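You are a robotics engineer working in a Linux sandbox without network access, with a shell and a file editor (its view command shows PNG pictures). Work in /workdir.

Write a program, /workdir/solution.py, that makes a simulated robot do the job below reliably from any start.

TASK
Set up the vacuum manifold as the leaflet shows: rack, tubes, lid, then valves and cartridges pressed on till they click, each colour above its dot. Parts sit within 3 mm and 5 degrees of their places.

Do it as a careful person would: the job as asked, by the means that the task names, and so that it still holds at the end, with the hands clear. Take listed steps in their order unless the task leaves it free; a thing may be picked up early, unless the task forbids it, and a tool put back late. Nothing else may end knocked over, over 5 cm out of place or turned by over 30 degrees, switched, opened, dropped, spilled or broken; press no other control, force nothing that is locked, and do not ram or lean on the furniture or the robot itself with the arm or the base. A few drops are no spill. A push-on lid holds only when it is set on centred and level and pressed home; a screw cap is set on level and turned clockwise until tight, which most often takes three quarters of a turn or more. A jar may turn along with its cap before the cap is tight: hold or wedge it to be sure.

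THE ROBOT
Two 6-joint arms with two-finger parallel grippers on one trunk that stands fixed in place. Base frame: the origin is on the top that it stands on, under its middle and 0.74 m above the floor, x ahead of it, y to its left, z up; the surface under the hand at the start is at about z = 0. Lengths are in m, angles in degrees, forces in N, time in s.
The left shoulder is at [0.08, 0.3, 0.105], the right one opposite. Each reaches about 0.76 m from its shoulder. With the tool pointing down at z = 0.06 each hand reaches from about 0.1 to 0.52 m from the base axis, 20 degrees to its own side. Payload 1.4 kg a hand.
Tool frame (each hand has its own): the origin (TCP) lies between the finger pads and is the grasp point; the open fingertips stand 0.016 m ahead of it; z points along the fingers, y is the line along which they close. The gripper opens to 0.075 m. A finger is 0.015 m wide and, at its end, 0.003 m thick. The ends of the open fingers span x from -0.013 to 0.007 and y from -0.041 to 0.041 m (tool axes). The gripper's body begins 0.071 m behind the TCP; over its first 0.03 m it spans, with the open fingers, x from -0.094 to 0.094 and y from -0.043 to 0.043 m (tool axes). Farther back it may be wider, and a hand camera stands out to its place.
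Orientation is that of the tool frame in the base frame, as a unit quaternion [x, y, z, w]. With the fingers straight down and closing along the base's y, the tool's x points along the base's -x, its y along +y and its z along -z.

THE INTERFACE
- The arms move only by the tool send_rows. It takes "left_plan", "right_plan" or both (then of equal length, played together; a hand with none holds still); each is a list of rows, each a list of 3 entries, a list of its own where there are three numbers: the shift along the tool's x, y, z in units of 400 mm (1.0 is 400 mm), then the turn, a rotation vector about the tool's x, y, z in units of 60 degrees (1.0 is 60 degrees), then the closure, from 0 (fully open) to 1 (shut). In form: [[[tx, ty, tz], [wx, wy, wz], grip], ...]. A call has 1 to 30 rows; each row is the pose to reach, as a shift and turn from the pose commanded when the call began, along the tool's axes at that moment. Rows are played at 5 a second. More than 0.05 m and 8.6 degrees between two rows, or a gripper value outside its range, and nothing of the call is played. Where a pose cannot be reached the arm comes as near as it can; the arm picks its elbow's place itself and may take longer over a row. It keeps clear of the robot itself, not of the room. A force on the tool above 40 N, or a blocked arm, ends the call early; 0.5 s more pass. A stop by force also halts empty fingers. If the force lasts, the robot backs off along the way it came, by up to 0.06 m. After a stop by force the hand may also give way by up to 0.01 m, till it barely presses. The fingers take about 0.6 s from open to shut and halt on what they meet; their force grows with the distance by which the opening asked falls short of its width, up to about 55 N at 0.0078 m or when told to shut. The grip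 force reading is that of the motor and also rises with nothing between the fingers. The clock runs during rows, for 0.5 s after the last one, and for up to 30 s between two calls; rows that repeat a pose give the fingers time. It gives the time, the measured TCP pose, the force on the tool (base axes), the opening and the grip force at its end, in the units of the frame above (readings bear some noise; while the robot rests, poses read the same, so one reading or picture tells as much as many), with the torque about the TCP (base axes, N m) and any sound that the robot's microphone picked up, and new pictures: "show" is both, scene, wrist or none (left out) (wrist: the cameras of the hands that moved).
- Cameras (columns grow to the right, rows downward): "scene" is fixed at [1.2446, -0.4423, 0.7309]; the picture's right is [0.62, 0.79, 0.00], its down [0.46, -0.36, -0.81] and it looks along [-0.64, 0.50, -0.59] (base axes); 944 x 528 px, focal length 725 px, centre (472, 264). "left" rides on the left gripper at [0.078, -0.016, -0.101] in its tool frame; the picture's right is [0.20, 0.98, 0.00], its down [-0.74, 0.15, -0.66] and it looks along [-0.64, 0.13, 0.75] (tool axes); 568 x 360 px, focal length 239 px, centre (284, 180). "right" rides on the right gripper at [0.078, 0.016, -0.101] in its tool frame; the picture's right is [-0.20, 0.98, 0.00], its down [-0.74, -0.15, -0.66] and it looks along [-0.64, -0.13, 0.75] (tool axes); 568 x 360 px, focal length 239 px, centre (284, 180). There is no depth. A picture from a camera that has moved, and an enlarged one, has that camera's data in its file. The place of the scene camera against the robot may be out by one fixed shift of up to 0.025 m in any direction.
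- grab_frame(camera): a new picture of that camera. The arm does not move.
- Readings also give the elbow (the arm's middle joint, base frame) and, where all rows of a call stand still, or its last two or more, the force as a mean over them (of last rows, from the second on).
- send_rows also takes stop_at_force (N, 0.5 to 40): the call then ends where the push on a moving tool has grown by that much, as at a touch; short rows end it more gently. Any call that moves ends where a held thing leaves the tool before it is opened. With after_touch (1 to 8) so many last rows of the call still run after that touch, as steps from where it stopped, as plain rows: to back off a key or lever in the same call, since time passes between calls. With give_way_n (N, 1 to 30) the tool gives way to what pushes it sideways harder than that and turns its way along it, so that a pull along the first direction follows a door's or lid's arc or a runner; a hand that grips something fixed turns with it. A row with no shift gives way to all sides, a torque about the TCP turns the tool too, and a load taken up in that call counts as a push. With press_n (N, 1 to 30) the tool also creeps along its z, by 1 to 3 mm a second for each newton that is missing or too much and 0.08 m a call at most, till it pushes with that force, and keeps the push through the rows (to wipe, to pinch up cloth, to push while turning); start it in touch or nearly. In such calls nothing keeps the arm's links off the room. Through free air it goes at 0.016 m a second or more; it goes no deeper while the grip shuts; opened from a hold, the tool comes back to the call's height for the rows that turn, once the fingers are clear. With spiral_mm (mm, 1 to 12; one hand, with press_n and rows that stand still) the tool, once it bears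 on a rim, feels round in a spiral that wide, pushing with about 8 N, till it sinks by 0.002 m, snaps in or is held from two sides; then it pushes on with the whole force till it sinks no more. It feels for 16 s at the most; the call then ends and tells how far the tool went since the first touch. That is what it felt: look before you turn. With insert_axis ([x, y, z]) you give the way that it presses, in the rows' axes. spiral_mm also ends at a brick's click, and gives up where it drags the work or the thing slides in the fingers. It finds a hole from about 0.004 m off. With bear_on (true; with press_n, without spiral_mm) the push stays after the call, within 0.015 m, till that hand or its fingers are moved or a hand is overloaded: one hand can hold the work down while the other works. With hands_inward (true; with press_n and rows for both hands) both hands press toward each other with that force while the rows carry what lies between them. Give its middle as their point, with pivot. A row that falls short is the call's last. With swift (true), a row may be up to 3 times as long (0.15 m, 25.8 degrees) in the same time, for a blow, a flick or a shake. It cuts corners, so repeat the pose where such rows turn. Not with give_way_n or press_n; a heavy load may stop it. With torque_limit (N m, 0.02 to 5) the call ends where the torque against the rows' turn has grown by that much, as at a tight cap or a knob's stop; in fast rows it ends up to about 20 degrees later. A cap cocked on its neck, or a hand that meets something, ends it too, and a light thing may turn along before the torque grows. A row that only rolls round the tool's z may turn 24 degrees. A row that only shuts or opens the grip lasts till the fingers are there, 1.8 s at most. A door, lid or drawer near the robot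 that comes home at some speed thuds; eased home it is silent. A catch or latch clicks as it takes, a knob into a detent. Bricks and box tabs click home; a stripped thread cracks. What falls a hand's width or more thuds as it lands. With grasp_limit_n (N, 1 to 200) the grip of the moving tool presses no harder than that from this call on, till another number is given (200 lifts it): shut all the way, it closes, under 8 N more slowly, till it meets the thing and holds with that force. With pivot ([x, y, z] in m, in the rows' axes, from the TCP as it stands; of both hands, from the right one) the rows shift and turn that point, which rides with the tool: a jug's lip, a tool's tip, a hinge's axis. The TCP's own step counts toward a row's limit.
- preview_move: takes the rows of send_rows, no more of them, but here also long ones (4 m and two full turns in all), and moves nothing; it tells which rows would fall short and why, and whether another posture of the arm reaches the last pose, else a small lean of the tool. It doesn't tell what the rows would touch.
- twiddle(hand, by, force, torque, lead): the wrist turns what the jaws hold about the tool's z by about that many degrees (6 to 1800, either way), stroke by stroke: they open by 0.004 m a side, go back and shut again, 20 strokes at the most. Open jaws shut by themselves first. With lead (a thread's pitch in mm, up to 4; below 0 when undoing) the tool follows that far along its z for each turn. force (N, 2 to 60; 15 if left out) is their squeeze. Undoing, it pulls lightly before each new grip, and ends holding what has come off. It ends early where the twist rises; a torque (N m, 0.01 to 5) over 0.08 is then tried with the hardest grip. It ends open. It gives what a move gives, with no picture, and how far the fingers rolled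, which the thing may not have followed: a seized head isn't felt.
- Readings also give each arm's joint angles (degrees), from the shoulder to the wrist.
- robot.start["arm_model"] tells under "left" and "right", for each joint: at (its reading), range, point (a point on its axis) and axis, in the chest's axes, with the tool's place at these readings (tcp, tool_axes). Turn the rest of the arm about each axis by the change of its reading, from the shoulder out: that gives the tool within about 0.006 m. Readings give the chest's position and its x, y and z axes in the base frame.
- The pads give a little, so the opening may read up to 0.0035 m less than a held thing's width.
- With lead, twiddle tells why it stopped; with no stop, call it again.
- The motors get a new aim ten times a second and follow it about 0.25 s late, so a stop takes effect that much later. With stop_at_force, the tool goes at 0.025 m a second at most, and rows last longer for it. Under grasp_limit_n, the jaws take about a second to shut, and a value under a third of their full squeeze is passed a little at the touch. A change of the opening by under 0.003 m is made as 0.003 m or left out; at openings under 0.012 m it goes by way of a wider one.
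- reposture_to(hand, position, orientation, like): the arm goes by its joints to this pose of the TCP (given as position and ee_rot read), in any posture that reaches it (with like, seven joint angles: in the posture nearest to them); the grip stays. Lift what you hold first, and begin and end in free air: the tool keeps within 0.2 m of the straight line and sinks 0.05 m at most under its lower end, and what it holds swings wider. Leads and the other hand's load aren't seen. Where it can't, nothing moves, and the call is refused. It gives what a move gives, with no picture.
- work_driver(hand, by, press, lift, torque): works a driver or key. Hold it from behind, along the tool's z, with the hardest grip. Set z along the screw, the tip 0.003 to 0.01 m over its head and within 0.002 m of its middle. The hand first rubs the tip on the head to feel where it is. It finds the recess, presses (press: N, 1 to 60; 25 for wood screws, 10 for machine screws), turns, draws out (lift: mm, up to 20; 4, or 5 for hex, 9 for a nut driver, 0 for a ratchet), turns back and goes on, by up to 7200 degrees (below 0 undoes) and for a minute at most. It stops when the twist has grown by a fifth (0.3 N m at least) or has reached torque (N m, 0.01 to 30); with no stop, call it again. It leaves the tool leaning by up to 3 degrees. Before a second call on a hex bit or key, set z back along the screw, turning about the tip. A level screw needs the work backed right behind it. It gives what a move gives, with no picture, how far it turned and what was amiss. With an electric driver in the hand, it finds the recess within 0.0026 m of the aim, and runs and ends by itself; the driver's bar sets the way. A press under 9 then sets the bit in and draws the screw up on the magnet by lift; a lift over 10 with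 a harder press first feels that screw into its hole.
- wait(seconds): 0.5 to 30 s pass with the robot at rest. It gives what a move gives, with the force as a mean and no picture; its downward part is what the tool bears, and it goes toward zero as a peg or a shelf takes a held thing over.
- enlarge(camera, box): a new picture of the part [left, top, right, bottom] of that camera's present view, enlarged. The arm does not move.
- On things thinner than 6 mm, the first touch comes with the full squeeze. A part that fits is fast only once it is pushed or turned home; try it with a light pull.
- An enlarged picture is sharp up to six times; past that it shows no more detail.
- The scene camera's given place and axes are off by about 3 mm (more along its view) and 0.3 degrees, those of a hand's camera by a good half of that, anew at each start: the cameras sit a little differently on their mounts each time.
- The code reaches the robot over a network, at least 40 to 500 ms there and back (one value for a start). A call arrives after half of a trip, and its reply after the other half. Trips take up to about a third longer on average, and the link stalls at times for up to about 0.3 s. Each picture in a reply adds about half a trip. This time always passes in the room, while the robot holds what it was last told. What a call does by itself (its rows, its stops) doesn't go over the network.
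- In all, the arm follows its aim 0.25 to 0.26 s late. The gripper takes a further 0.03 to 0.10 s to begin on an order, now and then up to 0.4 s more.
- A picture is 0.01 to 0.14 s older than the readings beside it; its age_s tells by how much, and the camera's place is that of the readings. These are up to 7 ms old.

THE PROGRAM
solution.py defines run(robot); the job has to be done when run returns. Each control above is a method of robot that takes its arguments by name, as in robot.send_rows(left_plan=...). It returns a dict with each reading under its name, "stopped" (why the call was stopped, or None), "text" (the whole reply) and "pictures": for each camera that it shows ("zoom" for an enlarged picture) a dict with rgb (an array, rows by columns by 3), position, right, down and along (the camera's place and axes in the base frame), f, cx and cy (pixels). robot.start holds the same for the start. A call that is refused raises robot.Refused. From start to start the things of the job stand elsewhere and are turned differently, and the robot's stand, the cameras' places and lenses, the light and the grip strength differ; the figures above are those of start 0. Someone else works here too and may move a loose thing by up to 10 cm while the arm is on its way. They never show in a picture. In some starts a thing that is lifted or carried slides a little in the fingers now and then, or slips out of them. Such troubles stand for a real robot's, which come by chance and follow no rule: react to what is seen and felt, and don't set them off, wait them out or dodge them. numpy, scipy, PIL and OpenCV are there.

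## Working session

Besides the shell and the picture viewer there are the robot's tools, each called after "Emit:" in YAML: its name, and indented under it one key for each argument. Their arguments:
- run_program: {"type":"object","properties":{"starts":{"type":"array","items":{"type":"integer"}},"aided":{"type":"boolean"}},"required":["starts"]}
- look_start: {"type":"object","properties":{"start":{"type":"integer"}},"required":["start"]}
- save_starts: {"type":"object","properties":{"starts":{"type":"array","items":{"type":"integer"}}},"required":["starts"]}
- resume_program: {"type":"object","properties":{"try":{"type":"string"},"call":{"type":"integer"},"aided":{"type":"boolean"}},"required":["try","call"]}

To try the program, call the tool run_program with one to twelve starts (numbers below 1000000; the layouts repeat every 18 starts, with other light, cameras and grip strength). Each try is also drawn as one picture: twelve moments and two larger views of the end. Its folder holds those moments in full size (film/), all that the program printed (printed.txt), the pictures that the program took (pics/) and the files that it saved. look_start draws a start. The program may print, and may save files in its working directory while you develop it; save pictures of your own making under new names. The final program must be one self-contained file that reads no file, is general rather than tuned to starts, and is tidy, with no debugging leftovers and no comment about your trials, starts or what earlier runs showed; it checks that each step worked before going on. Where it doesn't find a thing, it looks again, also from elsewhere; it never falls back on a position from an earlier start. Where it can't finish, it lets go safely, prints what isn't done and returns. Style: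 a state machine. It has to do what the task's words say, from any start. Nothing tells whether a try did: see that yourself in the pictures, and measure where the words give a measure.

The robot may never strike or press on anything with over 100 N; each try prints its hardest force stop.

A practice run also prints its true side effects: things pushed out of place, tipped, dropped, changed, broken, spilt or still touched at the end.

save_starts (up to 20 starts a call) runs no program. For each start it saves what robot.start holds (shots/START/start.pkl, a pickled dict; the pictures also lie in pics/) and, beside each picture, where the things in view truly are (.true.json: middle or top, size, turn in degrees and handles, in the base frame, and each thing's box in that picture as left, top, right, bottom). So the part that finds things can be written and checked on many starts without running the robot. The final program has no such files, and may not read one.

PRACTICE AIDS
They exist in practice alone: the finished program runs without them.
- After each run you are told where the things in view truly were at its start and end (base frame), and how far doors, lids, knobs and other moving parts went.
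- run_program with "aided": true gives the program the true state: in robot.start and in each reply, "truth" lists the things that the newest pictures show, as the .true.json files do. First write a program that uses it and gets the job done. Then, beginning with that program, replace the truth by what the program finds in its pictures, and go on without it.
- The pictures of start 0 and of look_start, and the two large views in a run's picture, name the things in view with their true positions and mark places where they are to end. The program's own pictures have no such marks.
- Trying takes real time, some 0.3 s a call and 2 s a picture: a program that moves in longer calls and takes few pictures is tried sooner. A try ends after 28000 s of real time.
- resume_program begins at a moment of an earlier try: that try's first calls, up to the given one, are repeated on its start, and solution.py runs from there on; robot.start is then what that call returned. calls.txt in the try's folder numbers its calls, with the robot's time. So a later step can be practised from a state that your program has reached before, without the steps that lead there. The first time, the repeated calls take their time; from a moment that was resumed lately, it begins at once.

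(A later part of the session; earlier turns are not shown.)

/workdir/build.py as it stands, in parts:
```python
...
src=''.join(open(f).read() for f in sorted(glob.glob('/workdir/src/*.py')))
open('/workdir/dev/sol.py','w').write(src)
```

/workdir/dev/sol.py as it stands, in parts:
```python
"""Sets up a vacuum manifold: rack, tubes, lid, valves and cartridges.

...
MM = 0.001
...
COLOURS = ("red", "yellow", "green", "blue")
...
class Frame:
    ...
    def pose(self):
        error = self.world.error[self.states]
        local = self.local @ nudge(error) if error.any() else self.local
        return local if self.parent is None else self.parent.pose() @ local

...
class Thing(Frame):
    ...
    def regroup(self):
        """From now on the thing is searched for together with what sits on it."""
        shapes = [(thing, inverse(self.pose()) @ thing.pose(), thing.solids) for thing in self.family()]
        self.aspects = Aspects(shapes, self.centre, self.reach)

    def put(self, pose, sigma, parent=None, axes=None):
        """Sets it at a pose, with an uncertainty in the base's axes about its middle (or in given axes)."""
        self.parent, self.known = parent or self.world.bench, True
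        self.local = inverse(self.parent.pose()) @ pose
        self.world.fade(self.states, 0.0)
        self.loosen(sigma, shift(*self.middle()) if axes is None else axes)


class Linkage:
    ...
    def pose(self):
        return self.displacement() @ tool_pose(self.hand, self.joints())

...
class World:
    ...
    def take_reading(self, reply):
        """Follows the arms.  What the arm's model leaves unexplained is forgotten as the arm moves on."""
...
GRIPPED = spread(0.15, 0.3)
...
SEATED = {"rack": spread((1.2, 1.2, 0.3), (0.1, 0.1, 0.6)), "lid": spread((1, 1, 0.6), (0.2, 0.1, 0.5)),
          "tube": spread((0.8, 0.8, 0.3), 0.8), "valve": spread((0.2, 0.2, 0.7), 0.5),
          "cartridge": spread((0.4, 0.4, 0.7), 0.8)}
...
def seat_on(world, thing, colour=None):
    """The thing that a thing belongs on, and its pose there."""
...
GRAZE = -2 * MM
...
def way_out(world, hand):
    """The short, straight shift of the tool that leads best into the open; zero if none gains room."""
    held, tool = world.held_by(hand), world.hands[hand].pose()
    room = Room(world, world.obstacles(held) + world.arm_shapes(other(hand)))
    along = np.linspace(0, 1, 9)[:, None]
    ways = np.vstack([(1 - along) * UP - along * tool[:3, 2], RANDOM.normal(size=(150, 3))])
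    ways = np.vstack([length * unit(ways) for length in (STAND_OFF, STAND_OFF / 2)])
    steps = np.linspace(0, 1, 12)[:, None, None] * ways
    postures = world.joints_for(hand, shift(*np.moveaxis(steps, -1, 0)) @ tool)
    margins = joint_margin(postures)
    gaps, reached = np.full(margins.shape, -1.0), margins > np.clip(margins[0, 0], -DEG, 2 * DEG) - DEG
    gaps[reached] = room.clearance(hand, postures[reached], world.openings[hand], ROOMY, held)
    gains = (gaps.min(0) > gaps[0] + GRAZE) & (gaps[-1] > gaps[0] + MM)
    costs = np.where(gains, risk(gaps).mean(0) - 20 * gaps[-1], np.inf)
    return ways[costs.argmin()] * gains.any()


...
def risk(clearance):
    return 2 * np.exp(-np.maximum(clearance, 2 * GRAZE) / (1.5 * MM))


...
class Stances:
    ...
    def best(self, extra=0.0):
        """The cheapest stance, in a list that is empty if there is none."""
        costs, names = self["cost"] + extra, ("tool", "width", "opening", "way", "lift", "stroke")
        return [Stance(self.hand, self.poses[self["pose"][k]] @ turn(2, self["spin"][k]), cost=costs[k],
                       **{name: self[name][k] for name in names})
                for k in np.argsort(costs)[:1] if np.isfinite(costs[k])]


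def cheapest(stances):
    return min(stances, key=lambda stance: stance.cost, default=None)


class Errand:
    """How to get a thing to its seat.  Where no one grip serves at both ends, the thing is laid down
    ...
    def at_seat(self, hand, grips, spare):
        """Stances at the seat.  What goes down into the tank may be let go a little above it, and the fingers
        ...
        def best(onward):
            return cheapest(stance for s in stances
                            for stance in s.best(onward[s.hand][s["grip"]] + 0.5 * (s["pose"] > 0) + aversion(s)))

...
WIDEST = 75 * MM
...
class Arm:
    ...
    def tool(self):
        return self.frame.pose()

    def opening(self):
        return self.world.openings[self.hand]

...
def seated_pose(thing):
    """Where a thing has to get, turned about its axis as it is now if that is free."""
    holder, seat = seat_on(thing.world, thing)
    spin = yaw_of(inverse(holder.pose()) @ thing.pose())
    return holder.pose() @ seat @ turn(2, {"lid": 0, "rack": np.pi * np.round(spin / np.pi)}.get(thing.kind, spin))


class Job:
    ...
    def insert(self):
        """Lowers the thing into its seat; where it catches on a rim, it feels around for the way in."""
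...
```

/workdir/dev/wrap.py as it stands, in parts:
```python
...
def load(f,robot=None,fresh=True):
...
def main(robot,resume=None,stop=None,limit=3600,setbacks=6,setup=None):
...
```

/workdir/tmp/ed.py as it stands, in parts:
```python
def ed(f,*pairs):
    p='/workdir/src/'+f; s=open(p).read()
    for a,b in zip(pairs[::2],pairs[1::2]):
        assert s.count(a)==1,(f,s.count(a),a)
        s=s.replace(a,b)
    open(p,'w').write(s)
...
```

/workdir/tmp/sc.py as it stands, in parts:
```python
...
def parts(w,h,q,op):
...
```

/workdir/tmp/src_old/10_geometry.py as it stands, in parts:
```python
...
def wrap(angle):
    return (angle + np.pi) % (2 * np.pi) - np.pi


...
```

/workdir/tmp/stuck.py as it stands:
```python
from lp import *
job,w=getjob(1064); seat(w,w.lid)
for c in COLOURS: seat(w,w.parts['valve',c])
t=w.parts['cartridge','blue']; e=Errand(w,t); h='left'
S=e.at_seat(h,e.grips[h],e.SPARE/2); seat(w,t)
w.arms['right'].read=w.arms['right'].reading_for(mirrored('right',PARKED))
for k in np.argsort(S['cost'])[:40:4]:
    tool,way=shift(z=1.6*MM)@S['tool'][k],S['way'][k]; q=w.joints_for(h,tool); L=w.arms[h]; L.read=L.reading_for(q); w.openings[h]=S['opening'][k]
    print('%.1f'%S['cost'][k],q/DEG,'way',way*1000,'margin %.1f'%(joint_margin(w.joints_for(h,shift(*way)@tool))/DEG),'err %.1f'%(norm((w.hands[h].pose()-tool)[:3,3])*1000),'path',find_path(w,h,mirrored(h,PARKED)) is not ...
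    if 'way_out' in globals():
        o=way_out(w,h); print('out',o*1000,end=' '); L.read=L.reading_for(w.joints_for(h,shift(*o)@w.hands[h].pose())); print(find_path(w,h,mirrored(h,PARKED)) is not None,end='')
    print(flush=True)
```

```bash
cd /workdir/tmp; python3 - <<'E'
from ed import *
ed('60_plan.py',
'''    gains = (gaps.min(0) > gaps[0] + GRAZE) & (gaps[-1] > gaps[0] + MM)
    costs = np.where(gains, risk(gaps).mean(0) - 20 * gaps[-1], np.inf)
''','''    gains = (gaps.min(0) > np.minimum(gaps[0], 3 * MM) - MM) & (gaps[-1] > gaps[0] + MM)
    costs = np.where(gains, risk(gaps).mean(0) - 20 * gaps[-1] - 0.5 * ways[:, 2], np.inf)
''')
E
cd ..; python3 build.py; cat dev/rec.py; grep -n "def take_reading" -A14 src/40_world.py; cd tmp; python3 stuck.py; cat > ../solution.py <<'E'
import sys; sys.path.insert(0,'/workdir/dev')
import wrap
from sol import *
def seat(w,t):
    h,s=seat_on(w,t); P=h.pose()@s; t.put(P,SEATED[t.kind],h,P); t.fitted=True; t.known=True
def run(robot):
    def setup(job):
        w=job.world; seat(w,w.parts['tube','red']); seat(w,w.lid)
        for c in COLOURS: seat(w,w.parts['valve',c])
        w.tank.regroup(); w.take_reading(robot.start)
        for h,a in job.arms.items(): a.command,a.command_known,a.closure=a.linkage.read,False,float(1-a.opening()/WIDEST)
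        t=job.thing=w.parts['cartridge','blue']; a=job.arm=job.arms['left']; a.closure,a.clicked=1,True
        e=job.errand=Errand(w,t); job.stance=cheapest(e.at_seat('left',e.grips['left'],e.SPARE/2).best())
        t.put(seated_pose(t),GRIPPED,a.frame,a.tool())
    wrap.main(robot,resume=('031_start1064','end','release'),limit=600,setbacks=6,setup=setup,stop=lambda job,nm:nm=='grasp')
E
cp ../runs/031_start1064/snap/end.pkl ../runs/031_start1064/snap/send.pkl
```

```text
import os; os.environ['OPENBLAS_NUM_THREADS']='1'
import pickle,time
class Rec:
    """robot wrapper that logs the calls"""
    def __init__(s,robot):
        s.r=robot; s.start=robot.start; s.Refused=robot.Refused; s.n=0; s.f=open('log.stream','wb'); s.txt=open('trace.txt','w'); s.t=0; s.rec('start',{},robot.start); s.t0=time.time()
    def say(s,*a): print('[%d %.0fs]'%(s.n,s.t),*a,file=s.txt,flush=True)
    def rec(s,name,kw,r):
        d={k:v for k,v in r.items() if k!='pictures'}
        d['pictures']={c:{k:v for k,v in p.items() if k!='rgb'} for c,p in r.get('pictures',{}).items()}
        if 'left_position' in r: s.last=r; s.t=r['time_s']
        pickle.dump(dict(n=s.n,name=name,kw=kw,r=d,t=time.time()),s.f); s.f.flush()
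    def __getattr__(s,name):
        if name.startswith('__'): raise AttributeError(name)
        def call(**kw):
            s.n+=1
            try: r=getattr(s.r,name)(**kw)
            except s.Refused as e: s.say('REFUSED',name,e); raise
            s.rec(name,kw,r)
            extra=[l for l in r['text'].split('\n') if l and not l.startswith(('time_s','left_','right_','chest','left joints','right joints','truth','stops so far','stopped in','hardest press'))]
            if (extra and name not in('enlarge','grab_frame')) or r.get('stopped'): s.say(name,'TEXT',extra,r.get('stopped'))
            return r
        return call
169:    def take_reading(self, reply):
170-        """Follows the arms.  What the arm's model leaves unexplained is forgotten as the arm moves on."""
171-        for hand, arm in self.arms.items():
172-            joints, frame = read_joints(reply, hand), self.hands[hand]
173-            keep = np.exp(-np.sqrt(np.abs(joints - arm.read).max() / (80 * DEG)))
174-            frame.local = nudge(keep * twist_of(frame.local))
175-            self.fade(frame.states, keep)
176-            frame.loosen(self.HAND_SLACK * np.sqrt(1 - keep ** 2))
177-            arm.set_reading(joints)
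178-            self.openings[hand] = reply[hand + "_gripper_width"]
179-
180-    def things(self):
181-        return [thing for thing in self.everything if all(link.known for link in thing.lineage())]
182-
183-    def held_by(self, hand):
1.3 [-21.5  61.4  43.8 -14.6  28.4  -0.3] way [ 0.  0. 45.] margin 6.0 err 6.3 path False out [-20.7  24.4  31.6] True
1.4 [-21.4  60.6  45.2 -15.3  28.5  -0.3] way [ 0.  0. 45.] margin 7.0 err 6.3 path False out [-20.7  24.4  31.6] True
1.7 [-21.5  62.2  35.4  -7.1  28.5  -0.3] way [-20.5  24.4  31.8] margin 14.1 err 6.3 path True out [-29.4  33.6   5.2] True
5.3 [-24.3  56.9  52.2 -18.5  15.6  -0.3] way [-24.4  20.5  31.8] margin 20.0 err 6.3 path True out [-25.3  36.8   5.3] True
```

Emit:
resume_program:
  try: "030_start1064"
  call: 494

```text
start 1064: the program ran to its end; ended at 1227 s after 13 calls; force stops 0; side effects: none; picture: runs/032_start1064/film.png
truly, at the start (base frame, m): manifold tank middle [0.662, -0.051, 0.062], turned 3.0 degrees; collection rack middle [0.6, 0.143, 0.057], turned 109.0 degrees; manifold lid middle [0.525, 0.338, 0.031], turned 172.0 degrees; red collection tube middle [0.316, 0.082, 0.058], turned 0.0 degrees; yellow collection tube middle [0.212, 0.082, 0.058], turned 0.0 degrees; green collection tube middle [0.368, 0.082, 0.058], turned 0.0 degrees; blue collection tube middle [0.264, 0.082, 0.058], turned 0.0 degrees; red flow valve middle [0.28, -0.01, 0.016], turned 4.0 degrees; red extraction cartridge middle [0.123, 0.056, 0.009], turned 36.0 degrees; yellow flow valve middle [0.346, -0.101, 0.008], turned 4.0 degrees; yellow extraction cartridge middle [0.264, 0.02, 0.045], turned 0.0 degrees; green flow valve middle [0.237, -0.089, 0.015], turned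 2.0 degrees; green extraction cartridge middle [0.316, 0.02, 0.045], turned 0.0 degrees; blue flow valve middle [0.334, 0.262, 0.015], turned 144.0 degrees; blue extraction cartridge middle [0.152, 0.102, 0.009], turned 6.0 degrees; lid board middle [0.554, 0.222, 0.004], turned -3.0 degrees
truly, at the end (base frame, m): manifold tank middle [0.662, -0.051, 0.062], turned 3.0 degrees; collection rack middle [0.64, -0.052, 0.061], turned -176.0 degrees; manifold lid middle [0.638, -0.052, 0.125], turned 3.0 degrees; red flow valve middle [0.572, -0.056, 0.158], turned -42.0 degrees; red extraction cartridge middle [0.123, 0.056, 0.009], turned 36.0 degrees; yellow flow valve middle [0.616, -0.053, 0.158], turned 75.0 degrees; yellow extraction cartridge middle [0.264, 0.019, 0.045], turned 0.0 degrees; green flow valve middle [0.66, -0.05, 0.158], turned -22.0 degrees; green extraction cartridge middle [0.316, 0.019, 0.045], turned 0.0 degrees; blue flow valve middle [0.704, -0.048, 0.157], turned 155.0 degrees; blue extraction cartridge middle [0.704, -0.048, 0.201], turned 38.0 degrees; cartridge board middle [0.29, 0.019, 0.023], turned 0.0 degrees; lid board middle [0.554, 0.222, 0.004], turned -3.0 degrees; spectrophotometer wavelength dial middle [0.226, 0.745, 0.215], turned to -0.0 degrees (shut 0.0, open 150.0)
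truly, parts that move: spectrophotometer wavelength dial turns from 0 (shut) to 150 (open) degrees: -0 at the start, -0 to -0 on the way, -0 at the end
```

```bash
cd /workdir; cp dev/sol.py solution.py; awk 'length>120' solution.py; python3 -c "import solution"; cp solution.py tmp/solution_033.py; cp -r src tmp/src_033; cut -c1-220 runs/032_start1064/trace.txt; python3 - <<'E'
import pickle
f=open('/workdir/runs/032_start1064/log.stream','rb')
try:
    while True:
        d=pickle.load(f); r=d['r']
        if 'left_position' in r: print(d['n'],d['name'],r['left_position'],r['left_joint angles'],r['left_wrist_force'])
except EOFError: pass
E
```

```text
[0 1194s] RELEASE  off [-0.  0.  0. -0.  0.  0.] 
[4 1201s] VERIFY   
[7 1201s]   look 3.4s left hand [-1.1 -2.8 -0.9] 
[7 1201s] CHOOSE   (real 32 cpu 7)
[7 1201s] REACH green cartridge  
[13 1226s]   look 1.4s right hand [ 0.6 -0.9 -0.5] 
[13 1226s] GRASP  green cartridge@stand [325.9  21.4  44.6] l0.6 y-126.5 right slant -40 at [ 5.5 -0.  51.7] open 34 cost 4.6 q [ 30.  34.  93.  54. -41.  89.] 
[13 1226s] stopped by dev
[13 1226s] END ['lid', 'rack', 'red tube', 'yellow tube', 'green tube', 'blue tube', 'blue cartridge', 'red valve', 'yellow valve', 'green valve', 'blue valve'] real 72 cpu 11
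0 start [0.7034, -0.0408, 0.1833] [21.6, 62.5, 0.0, 39.1, -9.0, 60.1, -3.9] [-5.1, 1.4, 0.0]
1 reposture_to [0.7037, -0.04, 0.1864] [21.5, 62.3, 0.0, 38.9, -9.1, 60.1, -3.9] [-0.8, 0.9, -1.1]
2 send_rows [0.7037, -0.04, 0.1864] [21.5, 62.3, 0.0, 38.9, -9.1, 60.1, -3.9] [-1.7, 0.4, -0.3]
3 send_rows [0.7036, -0.0401, 0.1865] [21.5, 62.3, 0.0, 39.0, -9.1, 60.1, -3.9] [0.3, 0.1, -0.3]
4 send_rows [0.683, -0.0207, 0.2121] [20.3, 52.2, 0.0, 51.9, -11.5, 58.2, -4.0] [7.7, -3.5, 1.2]
8 send_rows [0.5413, 0.4249, 0.3747] [-19.5, 10.6, 0.0, 63.0, 35.0, 74.1, -3.7] [3.8, 1.8, 3.0]
9 send_rows [0.1506, 0.4585, 0.3718] [-59.8, -29.8, 0.0, 74.0, 82.7, 89.7, -3.0] [-1.3, 1.7, 0.3]
10 reposture_to [0.1506, 0.4585, 0.3717] [-59.8, -29.8, 0.0, 74.0, 82.8, 89.7, -3.0] [-2.1, 1.1, 0.6]
11 send_rows [0.1507, 0.4584, 0.3716] [-59.7, -29.8, 0.0, 74.1, 82.8, 89.7, -3.0] [-0.4, 2.0, 1.4]
```

Emit:
run_program:
  starts: [1082,1071,1068,1069,1070,1072,1073,1074,1076,1077,1078,1079]

```text
start 1082: the program ran to its end; ended at 1402 s after 659 calls; force stops 0; side effects: none; picture: runs/033_start1082/film.png
truly, at the start (base frame, m): manifold tank middle [0.662, -0.051, 0.062], turned 3.0 degrees; collection rack middle [0.6, 0.143, 0.057], turned 109.0 degrees; manifold lid middle [0.525, 0.338, 0.031], turned 172.0 degrees; red collection tube middle [0.316, 0.082, 0.058], turned 0.0 degrees; yellow collection tube middle [0.212, 0.082, 0.058], turned 0.0 degrees; green collection tube middle [0.368, 0.082, 0.058], turned 0.0 degrees; blue collection tube middle [0.264, 0.082, 0.058], turned 0.0 degrees; red flow valve middle [0.28, -0.01, 0.016], turned 4.0 degrees; red extraction cartridge middle [0.123, 0.056, 0.009], turned 36.0 degrees; yellow flow valve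 middle [0.346, -0.101, 0.008], turned 4.0 degrees; yellow extraction cartridge middle [0.264, 0.02, 0.045], turned 0.0 degrees; green flow valve middle [0.237, -0.089, 0.015], turned 2.0 degrees; green extraction cartridge middle [0.316, 0.02, 0.045], turned 0.0 degrees; blue flow valve middle [0.334, 0.262, 0.015], turned 144.0 degrees; blue extraction cartridge middle [0.152, 0.102, 0.009], turned 6.0 degrees; lid board middle [0.554, 0.222, 0.004], turned -3.0 degrees
truly, at the end (base frame, m): manifold tank middle [0.662, -0.051, 0.062], turned 3.0 degrees; collection rack middle [0.639, -0.052, 0.061], turned -176.0 degrees; manifold lid middle [0.64, -0.053, 0.125], turned 3.0 degrees; red collection tube middle [0.573, -0.056, 0.067], turned -30.0 degrees; red flow valve middle [0.574, -0.057, 0.157], turned -134.0 degrees; red extraction cartridge middle [0.574, -0.057, 0.201], turned 50.0 degrees; yellow flow valve middle [0.618, -0.054, 0.158], turned 78.0 degrees; yellow extraction cartridge middle [0.618, -0.054, 0.201], turned -152.0 degrees; green flow valve middle [0.662, -0.052, 0.158], turned -30.0 degrees; green extraction cartridge middle [0.662, -0.052, 0.201], turned -164.0 degrees; blue flow valve middle [0.706, -0.049, 0.158], turned 137.0 degrees; blue extraction cartridge middle [0.706, -0.049, 0.201], turned 41.0 degrees
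truly, parts that move: spectrophotometer wavelength dial turns from 0 (shut) to 150 (open) degrees: -0 at the start, -0 to -0 on the way, -0 at the end; cuvette drawer slides from 0 (shut) to 368 (open) mm: 0 at the start, 0 to 0 on the way, 0 at the end
The manifold is set up.

start 1071: the program ran to its end; ended at 1267 s after 614 calls; force stops 0; side effects: none; picture: runs/033_start1071/film.png
truly, at the start (base frame, m): manifold tank middle [0.628, 0.017, 0.062], turned 2.0 degrees; collection rack middle [0.55, 0.172, 0.057], turned 0.0 degrees; manifold lid middle [0.427, 0.331, 0.031], turned 159.0 degrees; red collection tube middle [0.316, 0.082, 0.058], turned 0.0 degrees; yellow collection tube middle [0.212, 0.082, 0.058], turned 0.0 degrees; green collection tube middle [0.368, 0.082, 0.058], turned 0.0 degrees; blue collection tube middle [0.264, 0.082, 0.058], turned 0.0 degrees; red flow valve middle [0.272, -0.1, 0.008], turned 89.0 degrees; red extraction cartridge middle [0.291, 0.205, 0.009], turned 178.0 degrees; yellow flow valve middle [0.41, -0.066, 0.015], turned 137.0 degrees; yellow extraction cartridge middle [0.264, 0.02, 0.045], turned 0.0 degrees; green flow valve middle [0.291, -0.085, 0.009], turned 41.0 degrees; green extraction cartridge middle [0.298, -0.012, 0.022], turned -63.0 degrees; blue flow valve middle [0.412, 0.149, 0.015], turned 90.0 degrees; blue extraction cartridge middle [0.213, 0.201, 0.009], turned -132.0 degrees; lid board middle [0.55, 0.24, 0.004], turned 0.0 degrees
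truly, at the end (base frame, m): manifold tank middle [0.628, 0.017, 0.062], turned 2.0 degrees; collection rack middle [0.606, 0.016, 0.061], turned 1.0 degrees; manifold lid middle [0.604, 0.017, 0.125], turned 2.0 degrees; red collection tube middle [0.54, 0.015, 0.067], turned 21.0 degrees; yellow collection tube middle [0.585, 0.015, 0.067], turned 54.0 degrees; green collection tube middle [0.628, 0.017, 0.067], turned 19.0 degrees; blue collection tube middle [0.673, 0.017, 0.067], turned 50.0 degrees; red flow valve middle [0.538, 0.015, 0.157], turned -71.0 degrees; red extraction cartridge middle [0.539, 0.015, 0.201], turned 59.0 degrees; yellow flow valve middle [0.582, 0.016, 0.157], turned 128.0 degrees; yellow extraction cartridge middle [0.583, 0.016, 0.201], turned -18.0 degrees; green flow valve middle [0.626, 0.017, 0.158], turned 40.0 degrees; green extraction cartridge middle [0.627, 0.017, 0.201], turned 70.0 degrees; blue flow valve middle [0.67, 0.018, 0.158], turned 66.0 degrees; blue extraction cartridge middle [0.67, 0.018, 0.201], turned 151.0 degrees
The manifold is set up.

start 1068: the program ran to its end; ended at 1312 s after 593 calls; force stops 0; side effects: none; picture: runs/033_start1068/film.png
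truly, at the start (base frame, m): manifold tank middle [0.629, 0.009, 0.062], turned 3.0 degrees; collection rack middle [0.556, 0.145, 0.057], turned -13.0 degrees; manifold lid middle [0.514, 0.315, 0.031], turned 168.0 degrees; red collection tube middle [0.317, 0.08, 0.058], turned 0.0 degrees; yellow collection tube middle [0.213, 0.079, 0.058], turned 0.0 degrees; green collection tube middle [0.369, 0.08, 0.058], turned 0.0 degrees; blue collection tube middle [0.265, 0.079, 0.058], turned 0.0 degrees; red flow valve middle [0.209, -0.072, 0.023], turned -139.0 degrees; red extraction cartridge middle [0.314, 0.25, 0.009], turned 57.0 degrees; yellow flow valve middle [0.363, -0.088, 0.015], turned -17.0 degrees; yellow extraction cartridge middle [0.265, 0.017, 0.045], turned 0.0 degrees; green flow valve middle [0.28, -0.108, 0.015], turned 68.0 degrees; green extraction cartridge middle [0.317, 0.018, 0.045], turned 0.0 degrees; blue flow valve middle [0.428, -0.12, 0.015], turned -180.0 degrees; blue extraction cartridge middle [0.126, 0.122, 0.009], turned -66.0 degrees; lid board middle [0.553, 0.229, 0.004], turned -3.0 degrees
truly, at the end (base frame, m): manifold tank middle [0.629, 0.009, 0.062], turned 3.0 degrees; collection rack middle [0.606, 0.007, 0.061], turned 3.0 degrees; manifold lid middle [0.607, 0.008, 0.125], turned 3.0 degrees; red collection tube middle [0.54, 0.004, 0.067], turned -52.0 degrees; yellow collection tube middle [0.585, 0.006, 0.067], turned -59.0 degrees; green collection tube middle [0.629, 0.008, 0.067], turned 19.0 degrees; blue collection tube middle [0.672, 0.01, 0.067], turned 50.0 degrees; red flow valve middle [0.541, 0.005, 0.157], turned -101.0 degrees; red extraction cartridge middle [0.541, 0.004, 0.201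], turned 61.0 degrees; yellow flow valve middle [0.585, 0.007, 0.157], turned -19.0 degrees; yellow extraction cartridge middle [0.585, 0.007, 0.201], turned -19.0 degrees; green flow valve middle [0.629, 0.009, 0.157], turned 79.0 degrees; green extraction cartridge middle [0.629, 0.009, 0.201], turned 60.0 degrees; blue flow valve middle [0.673, 0.012, 0.158], turned 126.0 degrees; blue extraction cartridge middle [0.673, 0.012, 0.201], turned 48.0 degrees; spectrophotometer wavelength dial middle [0.226, 0.745, 0.215], turned to -0.0 degrees (shut 0.0, open 150.0)
truly, parts that move: spectrophotometer wavelength dial turns from 0 (shut) to 150 (open) degrees: -0 at the start, -0 to -0 on the way, -0 at the end
The manifold is set up.

start 1069: the program ran to its end; ended at 1320 s after 607 calls; force stops 0; side effects: none; picture: runs/033_start1069/film.png
truly, at the start (base frame, m): manifold tank middle [0.47, 0.0, 0.062], turned 0.0 degrees; collection rack middle [0.459, 0.147, 0.057], turned 29.0 degrees; manifold lid middle [0.47, 0.322, 0.035], turned 164.0 degrees; red collection tube middle [0.216, 0.082, 0.058], turned 0.0 degrees; yellow collection tube middle [0.112, 0.082, 0.058], turned 0.0 degrees; green collection tube middle [0.268, 0.082, 0.058], turned 0.0 degrees; blue collection tube middle [0.164, 0.082, 0.058], turned 0.0 degrees; red flow valve middle [0.19, -0.096, 0.015], turned 67.0 degrees; red extraction cartridge middle [0.285, 0.173, 0.009], turned -101.0 degrees; yellow flow valve middle [0.261, -0.105, 0.015], turned 137.0 degrees; yellow extraction cartridge middle [0.126, 0.044, 0.017], turned -91.0 degrees; green flow valve middle [0.167, -0.008, 0.023], turned -168.0 degrees; green extraction cartridge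 middle [0.216, 0.02, 0.045], turned 0.0 degrees; blue flow valve middle [0.32, 0.106, 0.015], turned -96.0 degrees; blue extraction cartridge middle [0.021, 0.115, 0.009], turned 65.0 degrees; lid board middle [0.45, 0.24, 0.004], turned 0.0 degrees
truly, at the end (base frame, m): manifold tank middle [0.47, 0.0, 0.062], turned 0.0 degrees; collection rack middle [0.447, 0.001, 0.061], turned 0.0 degrees; manifold lid middle [0.448, 0.001, 0.125], turned 0.0 degrees; red collection tube middle [0.382, 0.001, 0.067], turned 51.0 degrees; yellow collection tube middle [0.426, 0.001, 0.067], turned -71.0 degrees; green collection tube middle [0.469, 0.001, 0.067], turned 39.0 degrees; blue collection tube middle [0.513, 0.001, 0.067], turned 21.0 degrees; red flow valve middle [0.382, 0.001, 0.157], turned 57.0 degrees; red extraction cartridge middle [0.382, 0.001, 0.201], turned 117.0 degrees; yellow flow valve middle [0.426, 0.001, 0.157], turned 137.0 degrees; yellow extraction cartridge middle [0.426, 0.001, 0.201], turned 84.0 degrees; green flow valve middle [0.47, 0.001, 0.158], turned 132.0 degrees; green extraction cartridge middle [0.47, 0.001, 0.201], turned 20.0 degrees; blue flow valve middle [0.514, 0.001, 0.158], turned -56.0 degrees; blue extraction cartridge middle [0.514, 0.001, 0.201], turned 51.0 degrees; spectrophotometer wavelength dial middle [0.126, 0.745, 0.215], turned to -0.0 degrees (shut 0.0, open 150.0)
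truly, parts that move: spectrophotometer wavelength dial turns from 0 (shut) to 150 (open) degrees: -0 at the start, -0 to -0 on the way, -0 at the end
Setback: the left arm stopped in row 12 (left hand): the held thing left the tool; the commanded pose is now the measured one
Setback: the left arm stopped in row 9 (left hand): the held thing left the tool; the commanded pose is now the measured one
The manifold is set up.

start 1070: the program ran to its end; ended at 1235 s after 582 calls; force stops 0; side effects: none; picture: runs/033_start1070/film.png
truly, at the start (base frame, m): manifold tank middle [0.613, -0.028, 0.062], turned 110.0 degrees; collection rack middle [0.55, 0.172, 0.057], turned 0.0 degrees; manifold lid middle [0.531, 0.315, 0.035], turned 167.0 degrees; red collection tube middle [0.316, 0.082, 0.058], turned 0.0 degrees; yellow collection tube middle [0.212, 0.082, 0.058], turned 0.0 degrees; green collection tube middle [0.368, 0.082, 0.058], turned 0.0 degrees; blue collection tube middle [0.264, 0.082, 0.058], turned 0.0 degrees; red flow valve middle [0.264, -0.042, 0.027], turned 0.0 degrees; red extraction cartridge middle [0.197, 0.154, 0.009], turned -154.0 degrees; yellow flow valve middle [0.385, -0.097, 0.015], turned 118.0 degrees; yellow extraction cartridge middle [0.264, 0.02, 0.045], turned 0.0 degrees; green flow valve middle [0.308, -0.066, 0.023], turned 43.0 degrees; green extraction cartridge middle [0.316, 0.02, 0.045], turned 0.0 degrees; blue flow valve middle [0.395, 0.226, 0.015], turned 25.0 degrees; blue extraction cartridge middle [0.346, 0.271, 0.009], turned -139.0 degrees; lid board middle [0.55, 0.24, 0.004], turned 0.0 degrees
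truly, at the end (base frame, m): manifold tank middle [0.613, -0.028, 0.062], turned 110.0 degrees; collection rack middle [0.621, -0.049, 0.061], turned -69.0 degrees; manifold lid middle [0.621, -0.051, 0.125], turned 110.0 degrees; red collection tube middle [0.644, -0.111, 0.067], turned -47.0 degrees; yellow collection tube middle [0.629, -0.07, 0.067], turned -50.0 degrees; green collection tube middle [0.614, -0.028, 0.067], turned -19.0 degrees; blue collection tube middle [0.597, 0.012, 0.067], turned -35.0 degrees; red flow valve middle [0.644, -0.113, 0.158], turned -10.0 degrees; red extraction cartridge middle [0.644, -0.113, 0.201], turned 116.0 degrees; yellow flow valve middle [0.629, -0.072, 0.158], turned 137.0 degrees; yellow extraction cartridge middle [0.629, -0.072, 0.201], turned -20.0 degrees; green flow valve middle [0.614, -0.03, 0.157], turned -6.0 degrees; green extraction cartridge middle [0.614, -0.03, 0.201], turned -155.0 degrees; blue flow valve middle [0.598, 0.011, 0.157], turned -6.0 degrees; blue extraction cartridge middle [0.598, 0.011, 0.201], turned 46.0 degrees; spectrophotometer wavelength dial middle [0.226, 0.745, 0.215], turned to -0.0 degrees (shut 0.0, open 150.0)
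truly, parts that move: spectrophotometer wavelength dial turns from 0 (shut) to 150 (open) degrees: -0 at the start, -0 to -0 on the way, -0 at the end
The manifold is set up.

start 1072: the program ran to its end; ended at 1277 s after 554 calls; force stops 0; side effects: none; picture: runs/033_start1072/film.png
truly, at the start (base frame, m): manifold tank middle [0.57, 0.0, 0.062], turned 0.0 degrees; collection rack middle [0.579, 0.174, 0.057], turned 124.0 degrees; manifold lid middle [0.209, 0.289, 0.027], turned 74.0 degrees; red collection tube middle [0.316, 0.082, 0.058], turned 0.0 degrees; yellow collection tube middle [0.212, 0.082, 0.058], turned 0.0 degrees; green collection tube middle [0.368, 0.082, 0.058], turned 0.0 degrees; blue collection tube middle [0.264, 0.082, 0.058], turned 0.0 degrees; red flow valve middle [0.244, -0.068, 0.023], turned 68.0 degrees; red extraction cartridge middle [0.173, -0.13, 0.009], turned -45.0 degrees; yellow flow valve middle [0.408, -0.045, 0.009], turned 99.0 degrees; yellow extraction cartridge middle [0.264, 0.02, 0.045], turned 0.0 degrees; green flow valve middle [0.22, -0.1, 0.015], turned -169.0 degrees; green extraction cartridge middle [0.316, 0.02, 0.045], turned 0.0 degrees; blue flow valve middle [0.469, -0.099, 0.015], turned 45.0 degrees; blue extraction cartridge middle [0.431, 0.071, 0.009], turned 177.0 degrees; lid board middle [0.54, 0.243, 0.004], turned -1.0 degrees
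truly, at the end (base frame, m): manifold tank middle [0.57, 0.0, 0.062], turned 0.0 degrees; collection rack middle [0.546, 0.0, 0.061], turned 180.0 degrees; manifold lid middle [0.548, 0.0, 0.125], turned 0.0 degrees; red collection tube middle [0.48, 0.001, 0.067], turned 29.0 degrees; yellow collection tube middle [0.524, -0.001, 0.067], turned -58.0 degrees; green collection tube middle [0.568, -0.001, 0.067], turned 30.0 degrees; blue collection tube middle [0.613, 0.0, 0.067], turned -20.0 degrees; red flow valve middle [0.482, -0.001, 0.157], turned 79.0 degrees; red extraction cartridge middle [0.482, -0.001, 0.201], turned 53.0 degrees; yellow flow valve middle [0.526, 0.0, 0.158], turned -154.0 degrees; yellow extraction cartridge middle [0.526, 0.0, 0.201], turned -19.0 degrees; green flow valve middle [0.57, 0.0, 0.158], turned -159.0 degrees; green extraction cartridge middle [0.57, 0.0, 0.201], turned -127.0 degrees; blue flow valve middle [0.614, 0.0, 0.158], turned 54.0 degrees; blue extraction cartridge middle [0.614, 0.0, 0.201], turned -35.0 degrees; spectrophotometer wavelength dial middle [0.226, 0.745, 0.215], turned to -0.0 degrees (shut 0.0, open 150.0)
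truly, parts that move: spectrophotometer wavelength dial turns from 0 (shut) to 150 (open) degrees: -0 at the start, -0 to -0 on the way, -0 at the end
The manifold is set up.

start 1073: the program ran to its end; ended at 1414 s after 644 calls; force stops 0; side effects: none; picture: runs/033_start1073/film.png
truly, at the start (base frame, m): manifold tank middle [0.605, -0.032, 0.062], turned -100.0 degrees; collection rack middle [0.55, 0.172, 0.057], turned 0.0 degrees; manifold lid middle [0.474, 0.358, 0.031], turned 175.0 degrees; red collection tube middle [0.316, 0.082, 0.058], turned 0.0 degrees; yellow collection tube middle [0.212, 0.082, 0.058], turned 0.0 degrees; green collection tube middle [0.368, 0.082, 0.058], turned 0.0 degrees; blue collection tube middle [0.264, 0.082, 0.058], turned 0.0 degrees; red flow valve middle [0.243, -0.01, 0.016], turned 180.0 degrees; red extraction cartridge middle [0.47, 0.07, 0.009], turned -168.0 degrees; yellow flow valve middle [0.435, -0.092, 0.015], turned 172.0 degrees; yellow extraction cartridge middle [0.264, 0.02, 0.045], turned 0.0 degrees; green flow valve middle [0.286, -0.097, 0.015], turned -82.0 degrees; green extraction cartridge middle [0.316, 0.02, 0.045], turned 0.0 degrees; blue flow valve middle [0.483, -0.119, 0.015], turned -35.0 degrees; blue extraction cartridge middle [0.203, 0.184, 0.009], turned 35.0 degrees; lid board middle [0.55, 0.24, 0.004], turned 0.0 degrees
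truly, at the end (base frame, m): manifold tank middle [0.605, -0.032, 0.062], turned -100.0 degrees; collection rack middle [0.608, -0.009, 0.061], turned -99.0 degrees; manifold lid middle [0.61, -0.01, 0.125], turned -99.0 degrees; red collection tube middle [0.618, 0.056, 0.067], turned 59.0 degrees; yellow collection tube middle [0.612, 0.012, 0.067], turned -41.0 degrees; green collection tube middle [0.604, -0.031, 0.067], turned -61.0 degrees; blue collection tube middle [0.597, -0.075, 0.067], turned -67.0 degrees; red flow valve middle [0.62, 0.055, 0.158], turned 59.0 degrees; red extraction cartridge middle [0.62, 0.055, 0.201], turned 154.0 degrees; yellow flow valve middle [0.613, 0.012, 0.158], turned 174.0 degrees; yellow extraction cartridge middle [0.613, 0.012, 0.201], turned -19.0 degrees; green flow valve middle [0.606, -0.032, 0.157], turned -63.0 degrees; green extraction cartridge middle [0.606, -0.031, 0.201], turned 63.0 degrees; blue flow valve middle [0.599, -0.075, 0.157], turned -38.0 degrees; blue extraction cartridge middle [0.599, -0.075, 0.201], turned 58.0 degrees
truly, parts that move: spectrophotometer wavelength dial turns from 0 (shut) to 150 (open) degrees: -0 at the start, -0 to -0 on the way, -0 at the end
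The manifold is set up.

start 1074: the program ran to its end; ended at 1292 s after 597 calls; force stops 0; side effects: none; picture: runs/033_start1074/film.png
truly, at the start (base frame, m): manifold tank middle [0.59, -0.049, 0.062], turned 175.0 degrees; collection rack middle [0.55, 0.172, 0.057], turned 0.0 degrees; manifold lid middle [0.55, 0.295, 0.035], turned 0.0 degrees; red collection tube middle [0.316, 0.082, 0.058], turned 0.0 degrees; yellow collection tube middle [0.212, 0.082, 0.058], turned 0.0 degrees; green collection tube middle [0.368, 0.082, 0.058], turned 0.0 degrees; blue collection tube middle [0.264, 0.082, 0.058], turned 0.0 degrees; red flow valve middle [0.216, -0.105, 0.015], turned -24.0 degrees; red extraction cartridge middle [0.609, 0.074, 0.009], turned 20.0 degrees; yellow flow valve middle [0.369, -0.007, 0.023], turned -45.0 degrees; yellow extraction cartridge middle [0.264, 0.02, 0.045], turned 0.0 degrees; green flow valve middle [0.265, -0.116, 0.008], turned 1.0 degrees; green extraction cartridge middle [0.28, 0.044, 0.017], turned 91.0 degrees; blue flow valve middle [0.168, 0.076, 0.015], turned -131.0 degrees; blue extraction cartridge middle [0.389, 0.152, 0.009], turned -111.0 degrees; lid board middle [0.55, 0.24, 0.004], turned 0.0 degrees
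truly, at the end (base frame, m): manifold tank middle [0.59, -0.049, 0.062], turned 175.0 degrees; collection rack middle [0.612, -0.052, 0.061], turned -5.0 degrees; manifold lid middle [0.614, -0.051, 0.125], turned 174.0 degrees; red collection tube middle [0.677, -0.059, 0.067], turned -15.0 degrees; yellow collection tube middle [0.634, -0.055, 0.067], turned -30.0 degrees; green collection tube middle [0.591, -0.05, 0.067], turned -59.0 degrees; blue collection tube middle [0.547, -0.046, 0.067], turned -59.0 degrees; red flow valve middle [0.679, -0.057, 0.158], turned 29.0 degrees; red extraction cartridge middle [0.679, -0.057, 0.201], turned 142.0 degrees; yellow flow valve middle [0.636, -0.053, 0.158], turned -115.0 degrees; yellow extraction cartridge middle [0.635, -0.053, 0.201], turned 38.0 degrees; green flow valve middle [0.592, -0.049, 0.158], turned 151.0 degrees; green extraction cartridge middle [0.592, -0.049, 0.201], turned -14.0 degrees; blue flow valve middle [0.548, -0.044, 0.157], turned -142.0 degrees; blue extraction cartridge middle [0.548, -0.044, 0.201], turned 130.0 degrees; spectrophotometer wavelength dial middle [0.226, 0.745, 0.215], turned to -0.0 degrees (shut 0.0, open 150.0)
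truly, parts that move: spectrophotometer wavelength dial turns from 0 (shut) to 150 (open) degrees: -0 at the start, -0 to -0 on the way, -0 at the end
The manifold is set up.

start 1076: the program ran to its end; ended at 1258 s after 545 calls; force stops 0; side effects: none; picture: runs/033_start1076/film.png
truly, at the start (base frame, m): manifold tank middle [0.632, -0.03, 0.062], turned -8.0 degrees; collection rack middle [0.55, 0.172, 0.057], turned 0.0 degrees; manifold lid middle [0.55, 0.295, 0.035], turned 0.0 degrees; red collection tube middle [0.304, 0.088, 0.058], turned 4.0 degrees; yellow collection tube middle [0.2, 0.081, 0.058], turned 4.0 degrees; green collection tube middle [0.356, 0.091, 0.058], turned 4.0 degrees; blue collection tube middle [0.252, 0.085, 0.058], turned 4.0 degrees; red flow valve middle [0.193, -0.089, 0.008], turned 51.0 degrees; red extraction cartridge middle [0.406, 0.033, 0.009], turned 4.0 degrees; yellow flow valve middle [0.365, -0.076, 0.015], turned 175.0 degrees; yellow extraction cartridge middle [0.235, -0.036, 0.028], turned 168.0 degrees; green flow valve middle [0.224, -0.114, 0.015], turned -51.0 degrees; green extraction cartridge middle [0.308, 0.026, 0.045], turned 4.0 degrees; blue flow valve middle [0.277, 0.21, 0.015], turned 84.0 degrees; blue extraction cartridge middle [0.118, 0.004, 0.009], turned 4.0 degrees; lid board middle [0.55, 0.24, 0.004], turned 0.0 degrees
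truly, at the end (base frame, m): manifold tank middle [0.632, -0.03, 0.062], turned -8.0 degrees; collection rack middle [0.608, -0.027, 0.061], turned -8.0 degrees; manifold lid middle [0.608, -0.027, 0.125], turned -8.0 degrees; red collection tube middle [0.544, -0.017, 0.067], turned 23.0 degrees; yellow collection tube middle [0.587, -0.024, 0.067], turned -66.0 degrees; green collection tube middle [0.63, -0.03, 0.067], turned -37.0 degrees; blue collection tube middle [0.674, -0.037, 0.067], turned -21.0 degrees; red flow valve middle [0.543, -0.017, 0.157], turned 63.0 degrees; red extraction cartridge middle [0.543, -0.017, 0.201], turned -2.0 degrees; yellow flow valve middle [0.586, -0.024, 0.158], turned 165.0 degrees; yellow extraction cartridge middle [0.587, -0.024, 0.201], turned -86.0 degrees; green flow valve middle [0.63, -0.03, 0.158], turned -21.0 degrees; green extraction cartridge middle [0.63, -0.03, 0.201], turned -151.0 degrees; blue flow valve middle [0.673, -0.036, 0.158], turned 61.0 degrees; blue extraction cartridge middle [0.673, -0.036, 0.201], turned 29.0 degrees; spectrophotometer wavelength dial middle [0.226, 0.745, 0.215], turned to -0.0 degrees (shut 0.0, open 150.0)
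truly, parts that move: spectrophotometer wavelength dial turns from 0 (shut) to 150 (open) degrees: -0 at the start, -0 to -0 on the way, -0 at the end
The manifold is set up.

start 1077: the program ran to its end; ended at 1283 s after 593 calls; force stops 0; side effects: none; picture: runs/033_start1077/film.png
truly, at the start (base frame, m): manifold tank middle [0.629, 0.002, 0.062], turned 6.0 degrees; collection rack middle [0.532, 0.143, 0.057], turned -170.0 degrees; manifold lid middle [0.542, 0.341, 0.035], turned -158.0 degrees; red collection tube middle [0.316, 0.082, 0.058], turned 0.0 degrees; yellow collection tube middle [0.212, 0.082, 0.058], turned 0.0 degrees; green collection tube middle [0.368, 0.082, 0.058], turned 0.0 degrees; blue collection tube middle [0.264, 0.082, 0.058], turned 0.0 degrees; red flow valve middle [0.255, -0.098, 0.015], turned -49.0 degrees; red extraction cartridge middle [0.154, 0.016, 0.009], turned -174.0 degrees; yellow flow valve middle [0.432, -0.056, 0.015], turned -67.0 degrees; yellow extraction cartridge middle [0.264, 0.02, 0.045], turned 0.0 degrees; green flow valve middle [0.308, -0.101, 0.015], turned 61.0 degrees; green extraction cartridge middle [0.316, 0.02, 0.045], turned 0.0 degrees; blue flow valve middle [0.308, 0.24, 0.015], turned -117.0 degrees; blue extraction cartridge middle [0.151, -0.101, 0.009], turned -94.0 degrees; lid board middle [0.55, 0.24, 0.004], turned 0.0 degrees
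truly, at the end (base frame, m): manifold tank middle [0.629, 0.002, 0.062], turned 6.0 degrees; collection rack middle [0.605, 0.001, 0.061], turned -175.0 degrees; manifold lid middle [0.607, -0.001, 0.125], turned 6.0 degrees; red collection tube middle [0.54, -0.005, 0.067], turned -51.0 degrees; yellow collection tube middle [0.583, -0.001, 0.067], turned -60.0 degrees; green collection tube middle [0.626, 0.003, 0.067], turned -52.0 degrees; blue collection tube middle [0.67, 0.006, 0.067], turned -11.0 degrees; red flow valve middle [0.541, -0.007, 0.157], turned -49.0 degrees; red extraction cartridge middle [0.541, -0.007, 0.201], turned 123.0 degrees; yellow flow valve middle [0.585, -0.003, 0.157], turned -68.0 degrees; yellow extraction cartridge middle [0.585, -0.003, 0.201], turned -159.0 degrees; green flow valve middle [0.628, 0.002, 0.158], turned 70.0 degrees; green extraction cartridge middle [0.628, 0.002, 0.201], turned -159.0 degrees; blue flow valve middle [0.672, 0.006, 0.158], turned -97.0 degrees; blue extraction cartridge middle [0.672, 0.006, 0.201], turned 140.0 degrees
The manifold is set up.

start 1078: the program ran to its end; ended at 1357 s after 605 calls; force stops 0; side effects: none; picture: runs/033_start1078/film.png
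truly, at the start (base frame, m): manifold tank middle [0.59, 0.007, 0.062], turned -6.0 degrees; collection rack middle [0.573, 0.135, 0.057], turned 176.0 degrees; manifold lid middle [0.5, 0.326, 0.031], turned 149.0 degrees; red collection tube middle [0.316, 0.082, 0.058], turned 0.0 degrees; yellow collection tube middle [0.212, 0.082, 0.058], turned 0.0 degrees; green collection tube middle [0.368, 0.082, 0.058], turned 0.0 degrees; blue collection tube middle [0.264, 0.082, 0.058], turned 0.0 degrees; red flow valve middle [0.293, -0.099, 0.015], turned 1.0 degrees; red extraction cartridge middle [0.439, -0.108, 0.009], turned 94.0 degrees; yellow flow valve middle [0.337, -0.093, 0.015], turned 135.0 degrees; yellow extraction cartridge middle [0.264, 0.02, 0.045], turned 0.0 degrees; green flow valve middle [0.199, -0.118, 0.008], turned 176.0 degrees; green extraction cartridge middle [0.316, 0.02, 0.045], turned 0.0 degrees; blue flow valve middle [0.416, 0.043, 0.015], turned -17.0 degrees; blue extraction cartridge middle [0.123, 0.066, 0.009], turned -35.0 degrees; lid board middle [0.55, 0.24, 0.004], turned 0.0 degrees
truly, at the end (base frame, m): manifold tank middle [0.59, 0.007, 0.062], turned -6.0 degrees; collection rack middle [0.566, 0.009, 0.061], turned 174.0 degrees; manifold lid middle [0.567, 0.011, 0.125], turned -6.0 degrees; red collection tube middle [0.5, 0.016, 0.067], turned 30.0 degrees; yellow collection tube middle [0.545, 0.012, 0.067], turned 40.0 degrees; green collection tube middle [0.589, 0.007, 0.067], turned 20.0 degrees; blue collection tube middle [0.632, 0.003, 0.067], turned -28.0 degrees; red flow valve middle [0.501, 0.017, 0.157], turned -9.0 degrees; red extraction cartridge middle [0.502, 0.017, 0.201], turned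 115.0 degrees; yellow flow valve middle [0.545, 0.013, 0.157], turned 134.0 degrees; yellow extraction cartridge middle [0.545, 0.013, 0.201], turned -154.0 degrees; green flow valve middle [0.589, 0.009, 0.158], turned 144.0 degrees; green extraction cartridge middle [0.589, 0.008, 0.201], turned -86.0 degrees; blue flow valve middle [0.633, 0.004, 0.158], turned 75.0 degrees; blue extraction cartridge middle [0.633, 0.004, 0.201], turned -74.0 degrees; spectrophotometer wavelength dial middle [0.226, 0.745, 0.215], turned to -0.0 degrees (shut 0.0, open 150.0)
truly, parts that move: spectrophotometer wavelength dial turns from 0 (shut) to 150 (open) degrees: -0 at the start, -0 to -0 on the way, -0 at the end
The manifold is set up.

start 1079: the program ran to its end; ended at 1284 s after 580 calls; force stops 0; side effects: none; picture: runs/033_start1079/film.png
truly, at the start (base frame, m): manifold tank middle [0.613, 0.044, 0.062], turned 4.0 degrees; collection rack middle [0.545, 0.172, 0.057], turned -1.0 degrees; manifold lid middle [0.446, 0.298, 0.031], turned 178.0 degrees; red collection tube middle [0.316, 0.082, 0.058], turned 0.0 degrees; yellow collection tube middle [0.212, 0.082, 0.058], turned 0.0 degrees; green collection tube middle [0.368, 0.082, 0.058], turned 0.0 degrees; blue collection tube middle [0.264, 0.082, 0.058], turned 0.0 degrees; red flow valve middle [0.276, -0.093, 0.015], turned -87.0 degrees; red extraction cartridge middle [0.207, -0.126, 0.009], turned 142.0 degrees; yellow flow valve middle [0.431, -0.025, 0.008], turned -91.0 degrees; yellow extraction cartridge middle [0.264, 0.02, 0.045], turned 0.0 degrees; green flow valve middle [0.212, -0.042, 0.027], turned 0.0 degrees; green extraction cartridge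 middle [0.316, 0.02, 0.045], turned 0.0 degrees; blue flow valve middle [0.292, 0.222, 0.015], turned -141.0 degrees; blue extraction cartridge middle [0.158, -0.117, 0.009], turned -24.0 degrees; lid board middle [0.546, 0.24, 0.004], turned -1.0 degrees
truly, at the end (base frame, m): manifold tank middle [0.613, 0.044, 0.062], turned 4.0 degrees; collection rack middle [0.591, 0.042, 0.061], turned 3.0 degrees; manifold lid middle [0.589, 0.043, 0.125], turned 4.0 degrees; red collection tube middle [0.525, 0.038, 0.067], turned 30.0 degrees; yellow collection tube middle [0.57, 0.04, 0.067], turned 60.0 degrees; green collection tube middle [0.614, 0.043, 0.067], turned 30.0 degrees; blue collection tube middle [0.657, 0.046, 0.067], turned 40.0 degrees; red flow valve middle [0.523, 0.039, 0.158], turned -78.0 degrees; red extraction cartridge middle [0.523, 0.038, 0.201], turned 120.0 degrees; yellow flow valve middle [0.567, 0.042, 0.158], turned -108.0 degrees; yellow extraction cartridge middle [0.568, 0.041, 0.201], turned -177.0 degrees; green flow valve middle [0.611, 0.045, 0.158], turned 40.0 degrees; green extraction cartridge middle [0.611, 0.045, 0.201], turned -149.0 degrees; blue flow valve middle [0.655, 0.047, 0.158], turned 171.0 degrees; blue extraction cartridge middle [0.655, 0.047, 0.201], turned 41.0 degrees
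The manifold is set up.
```

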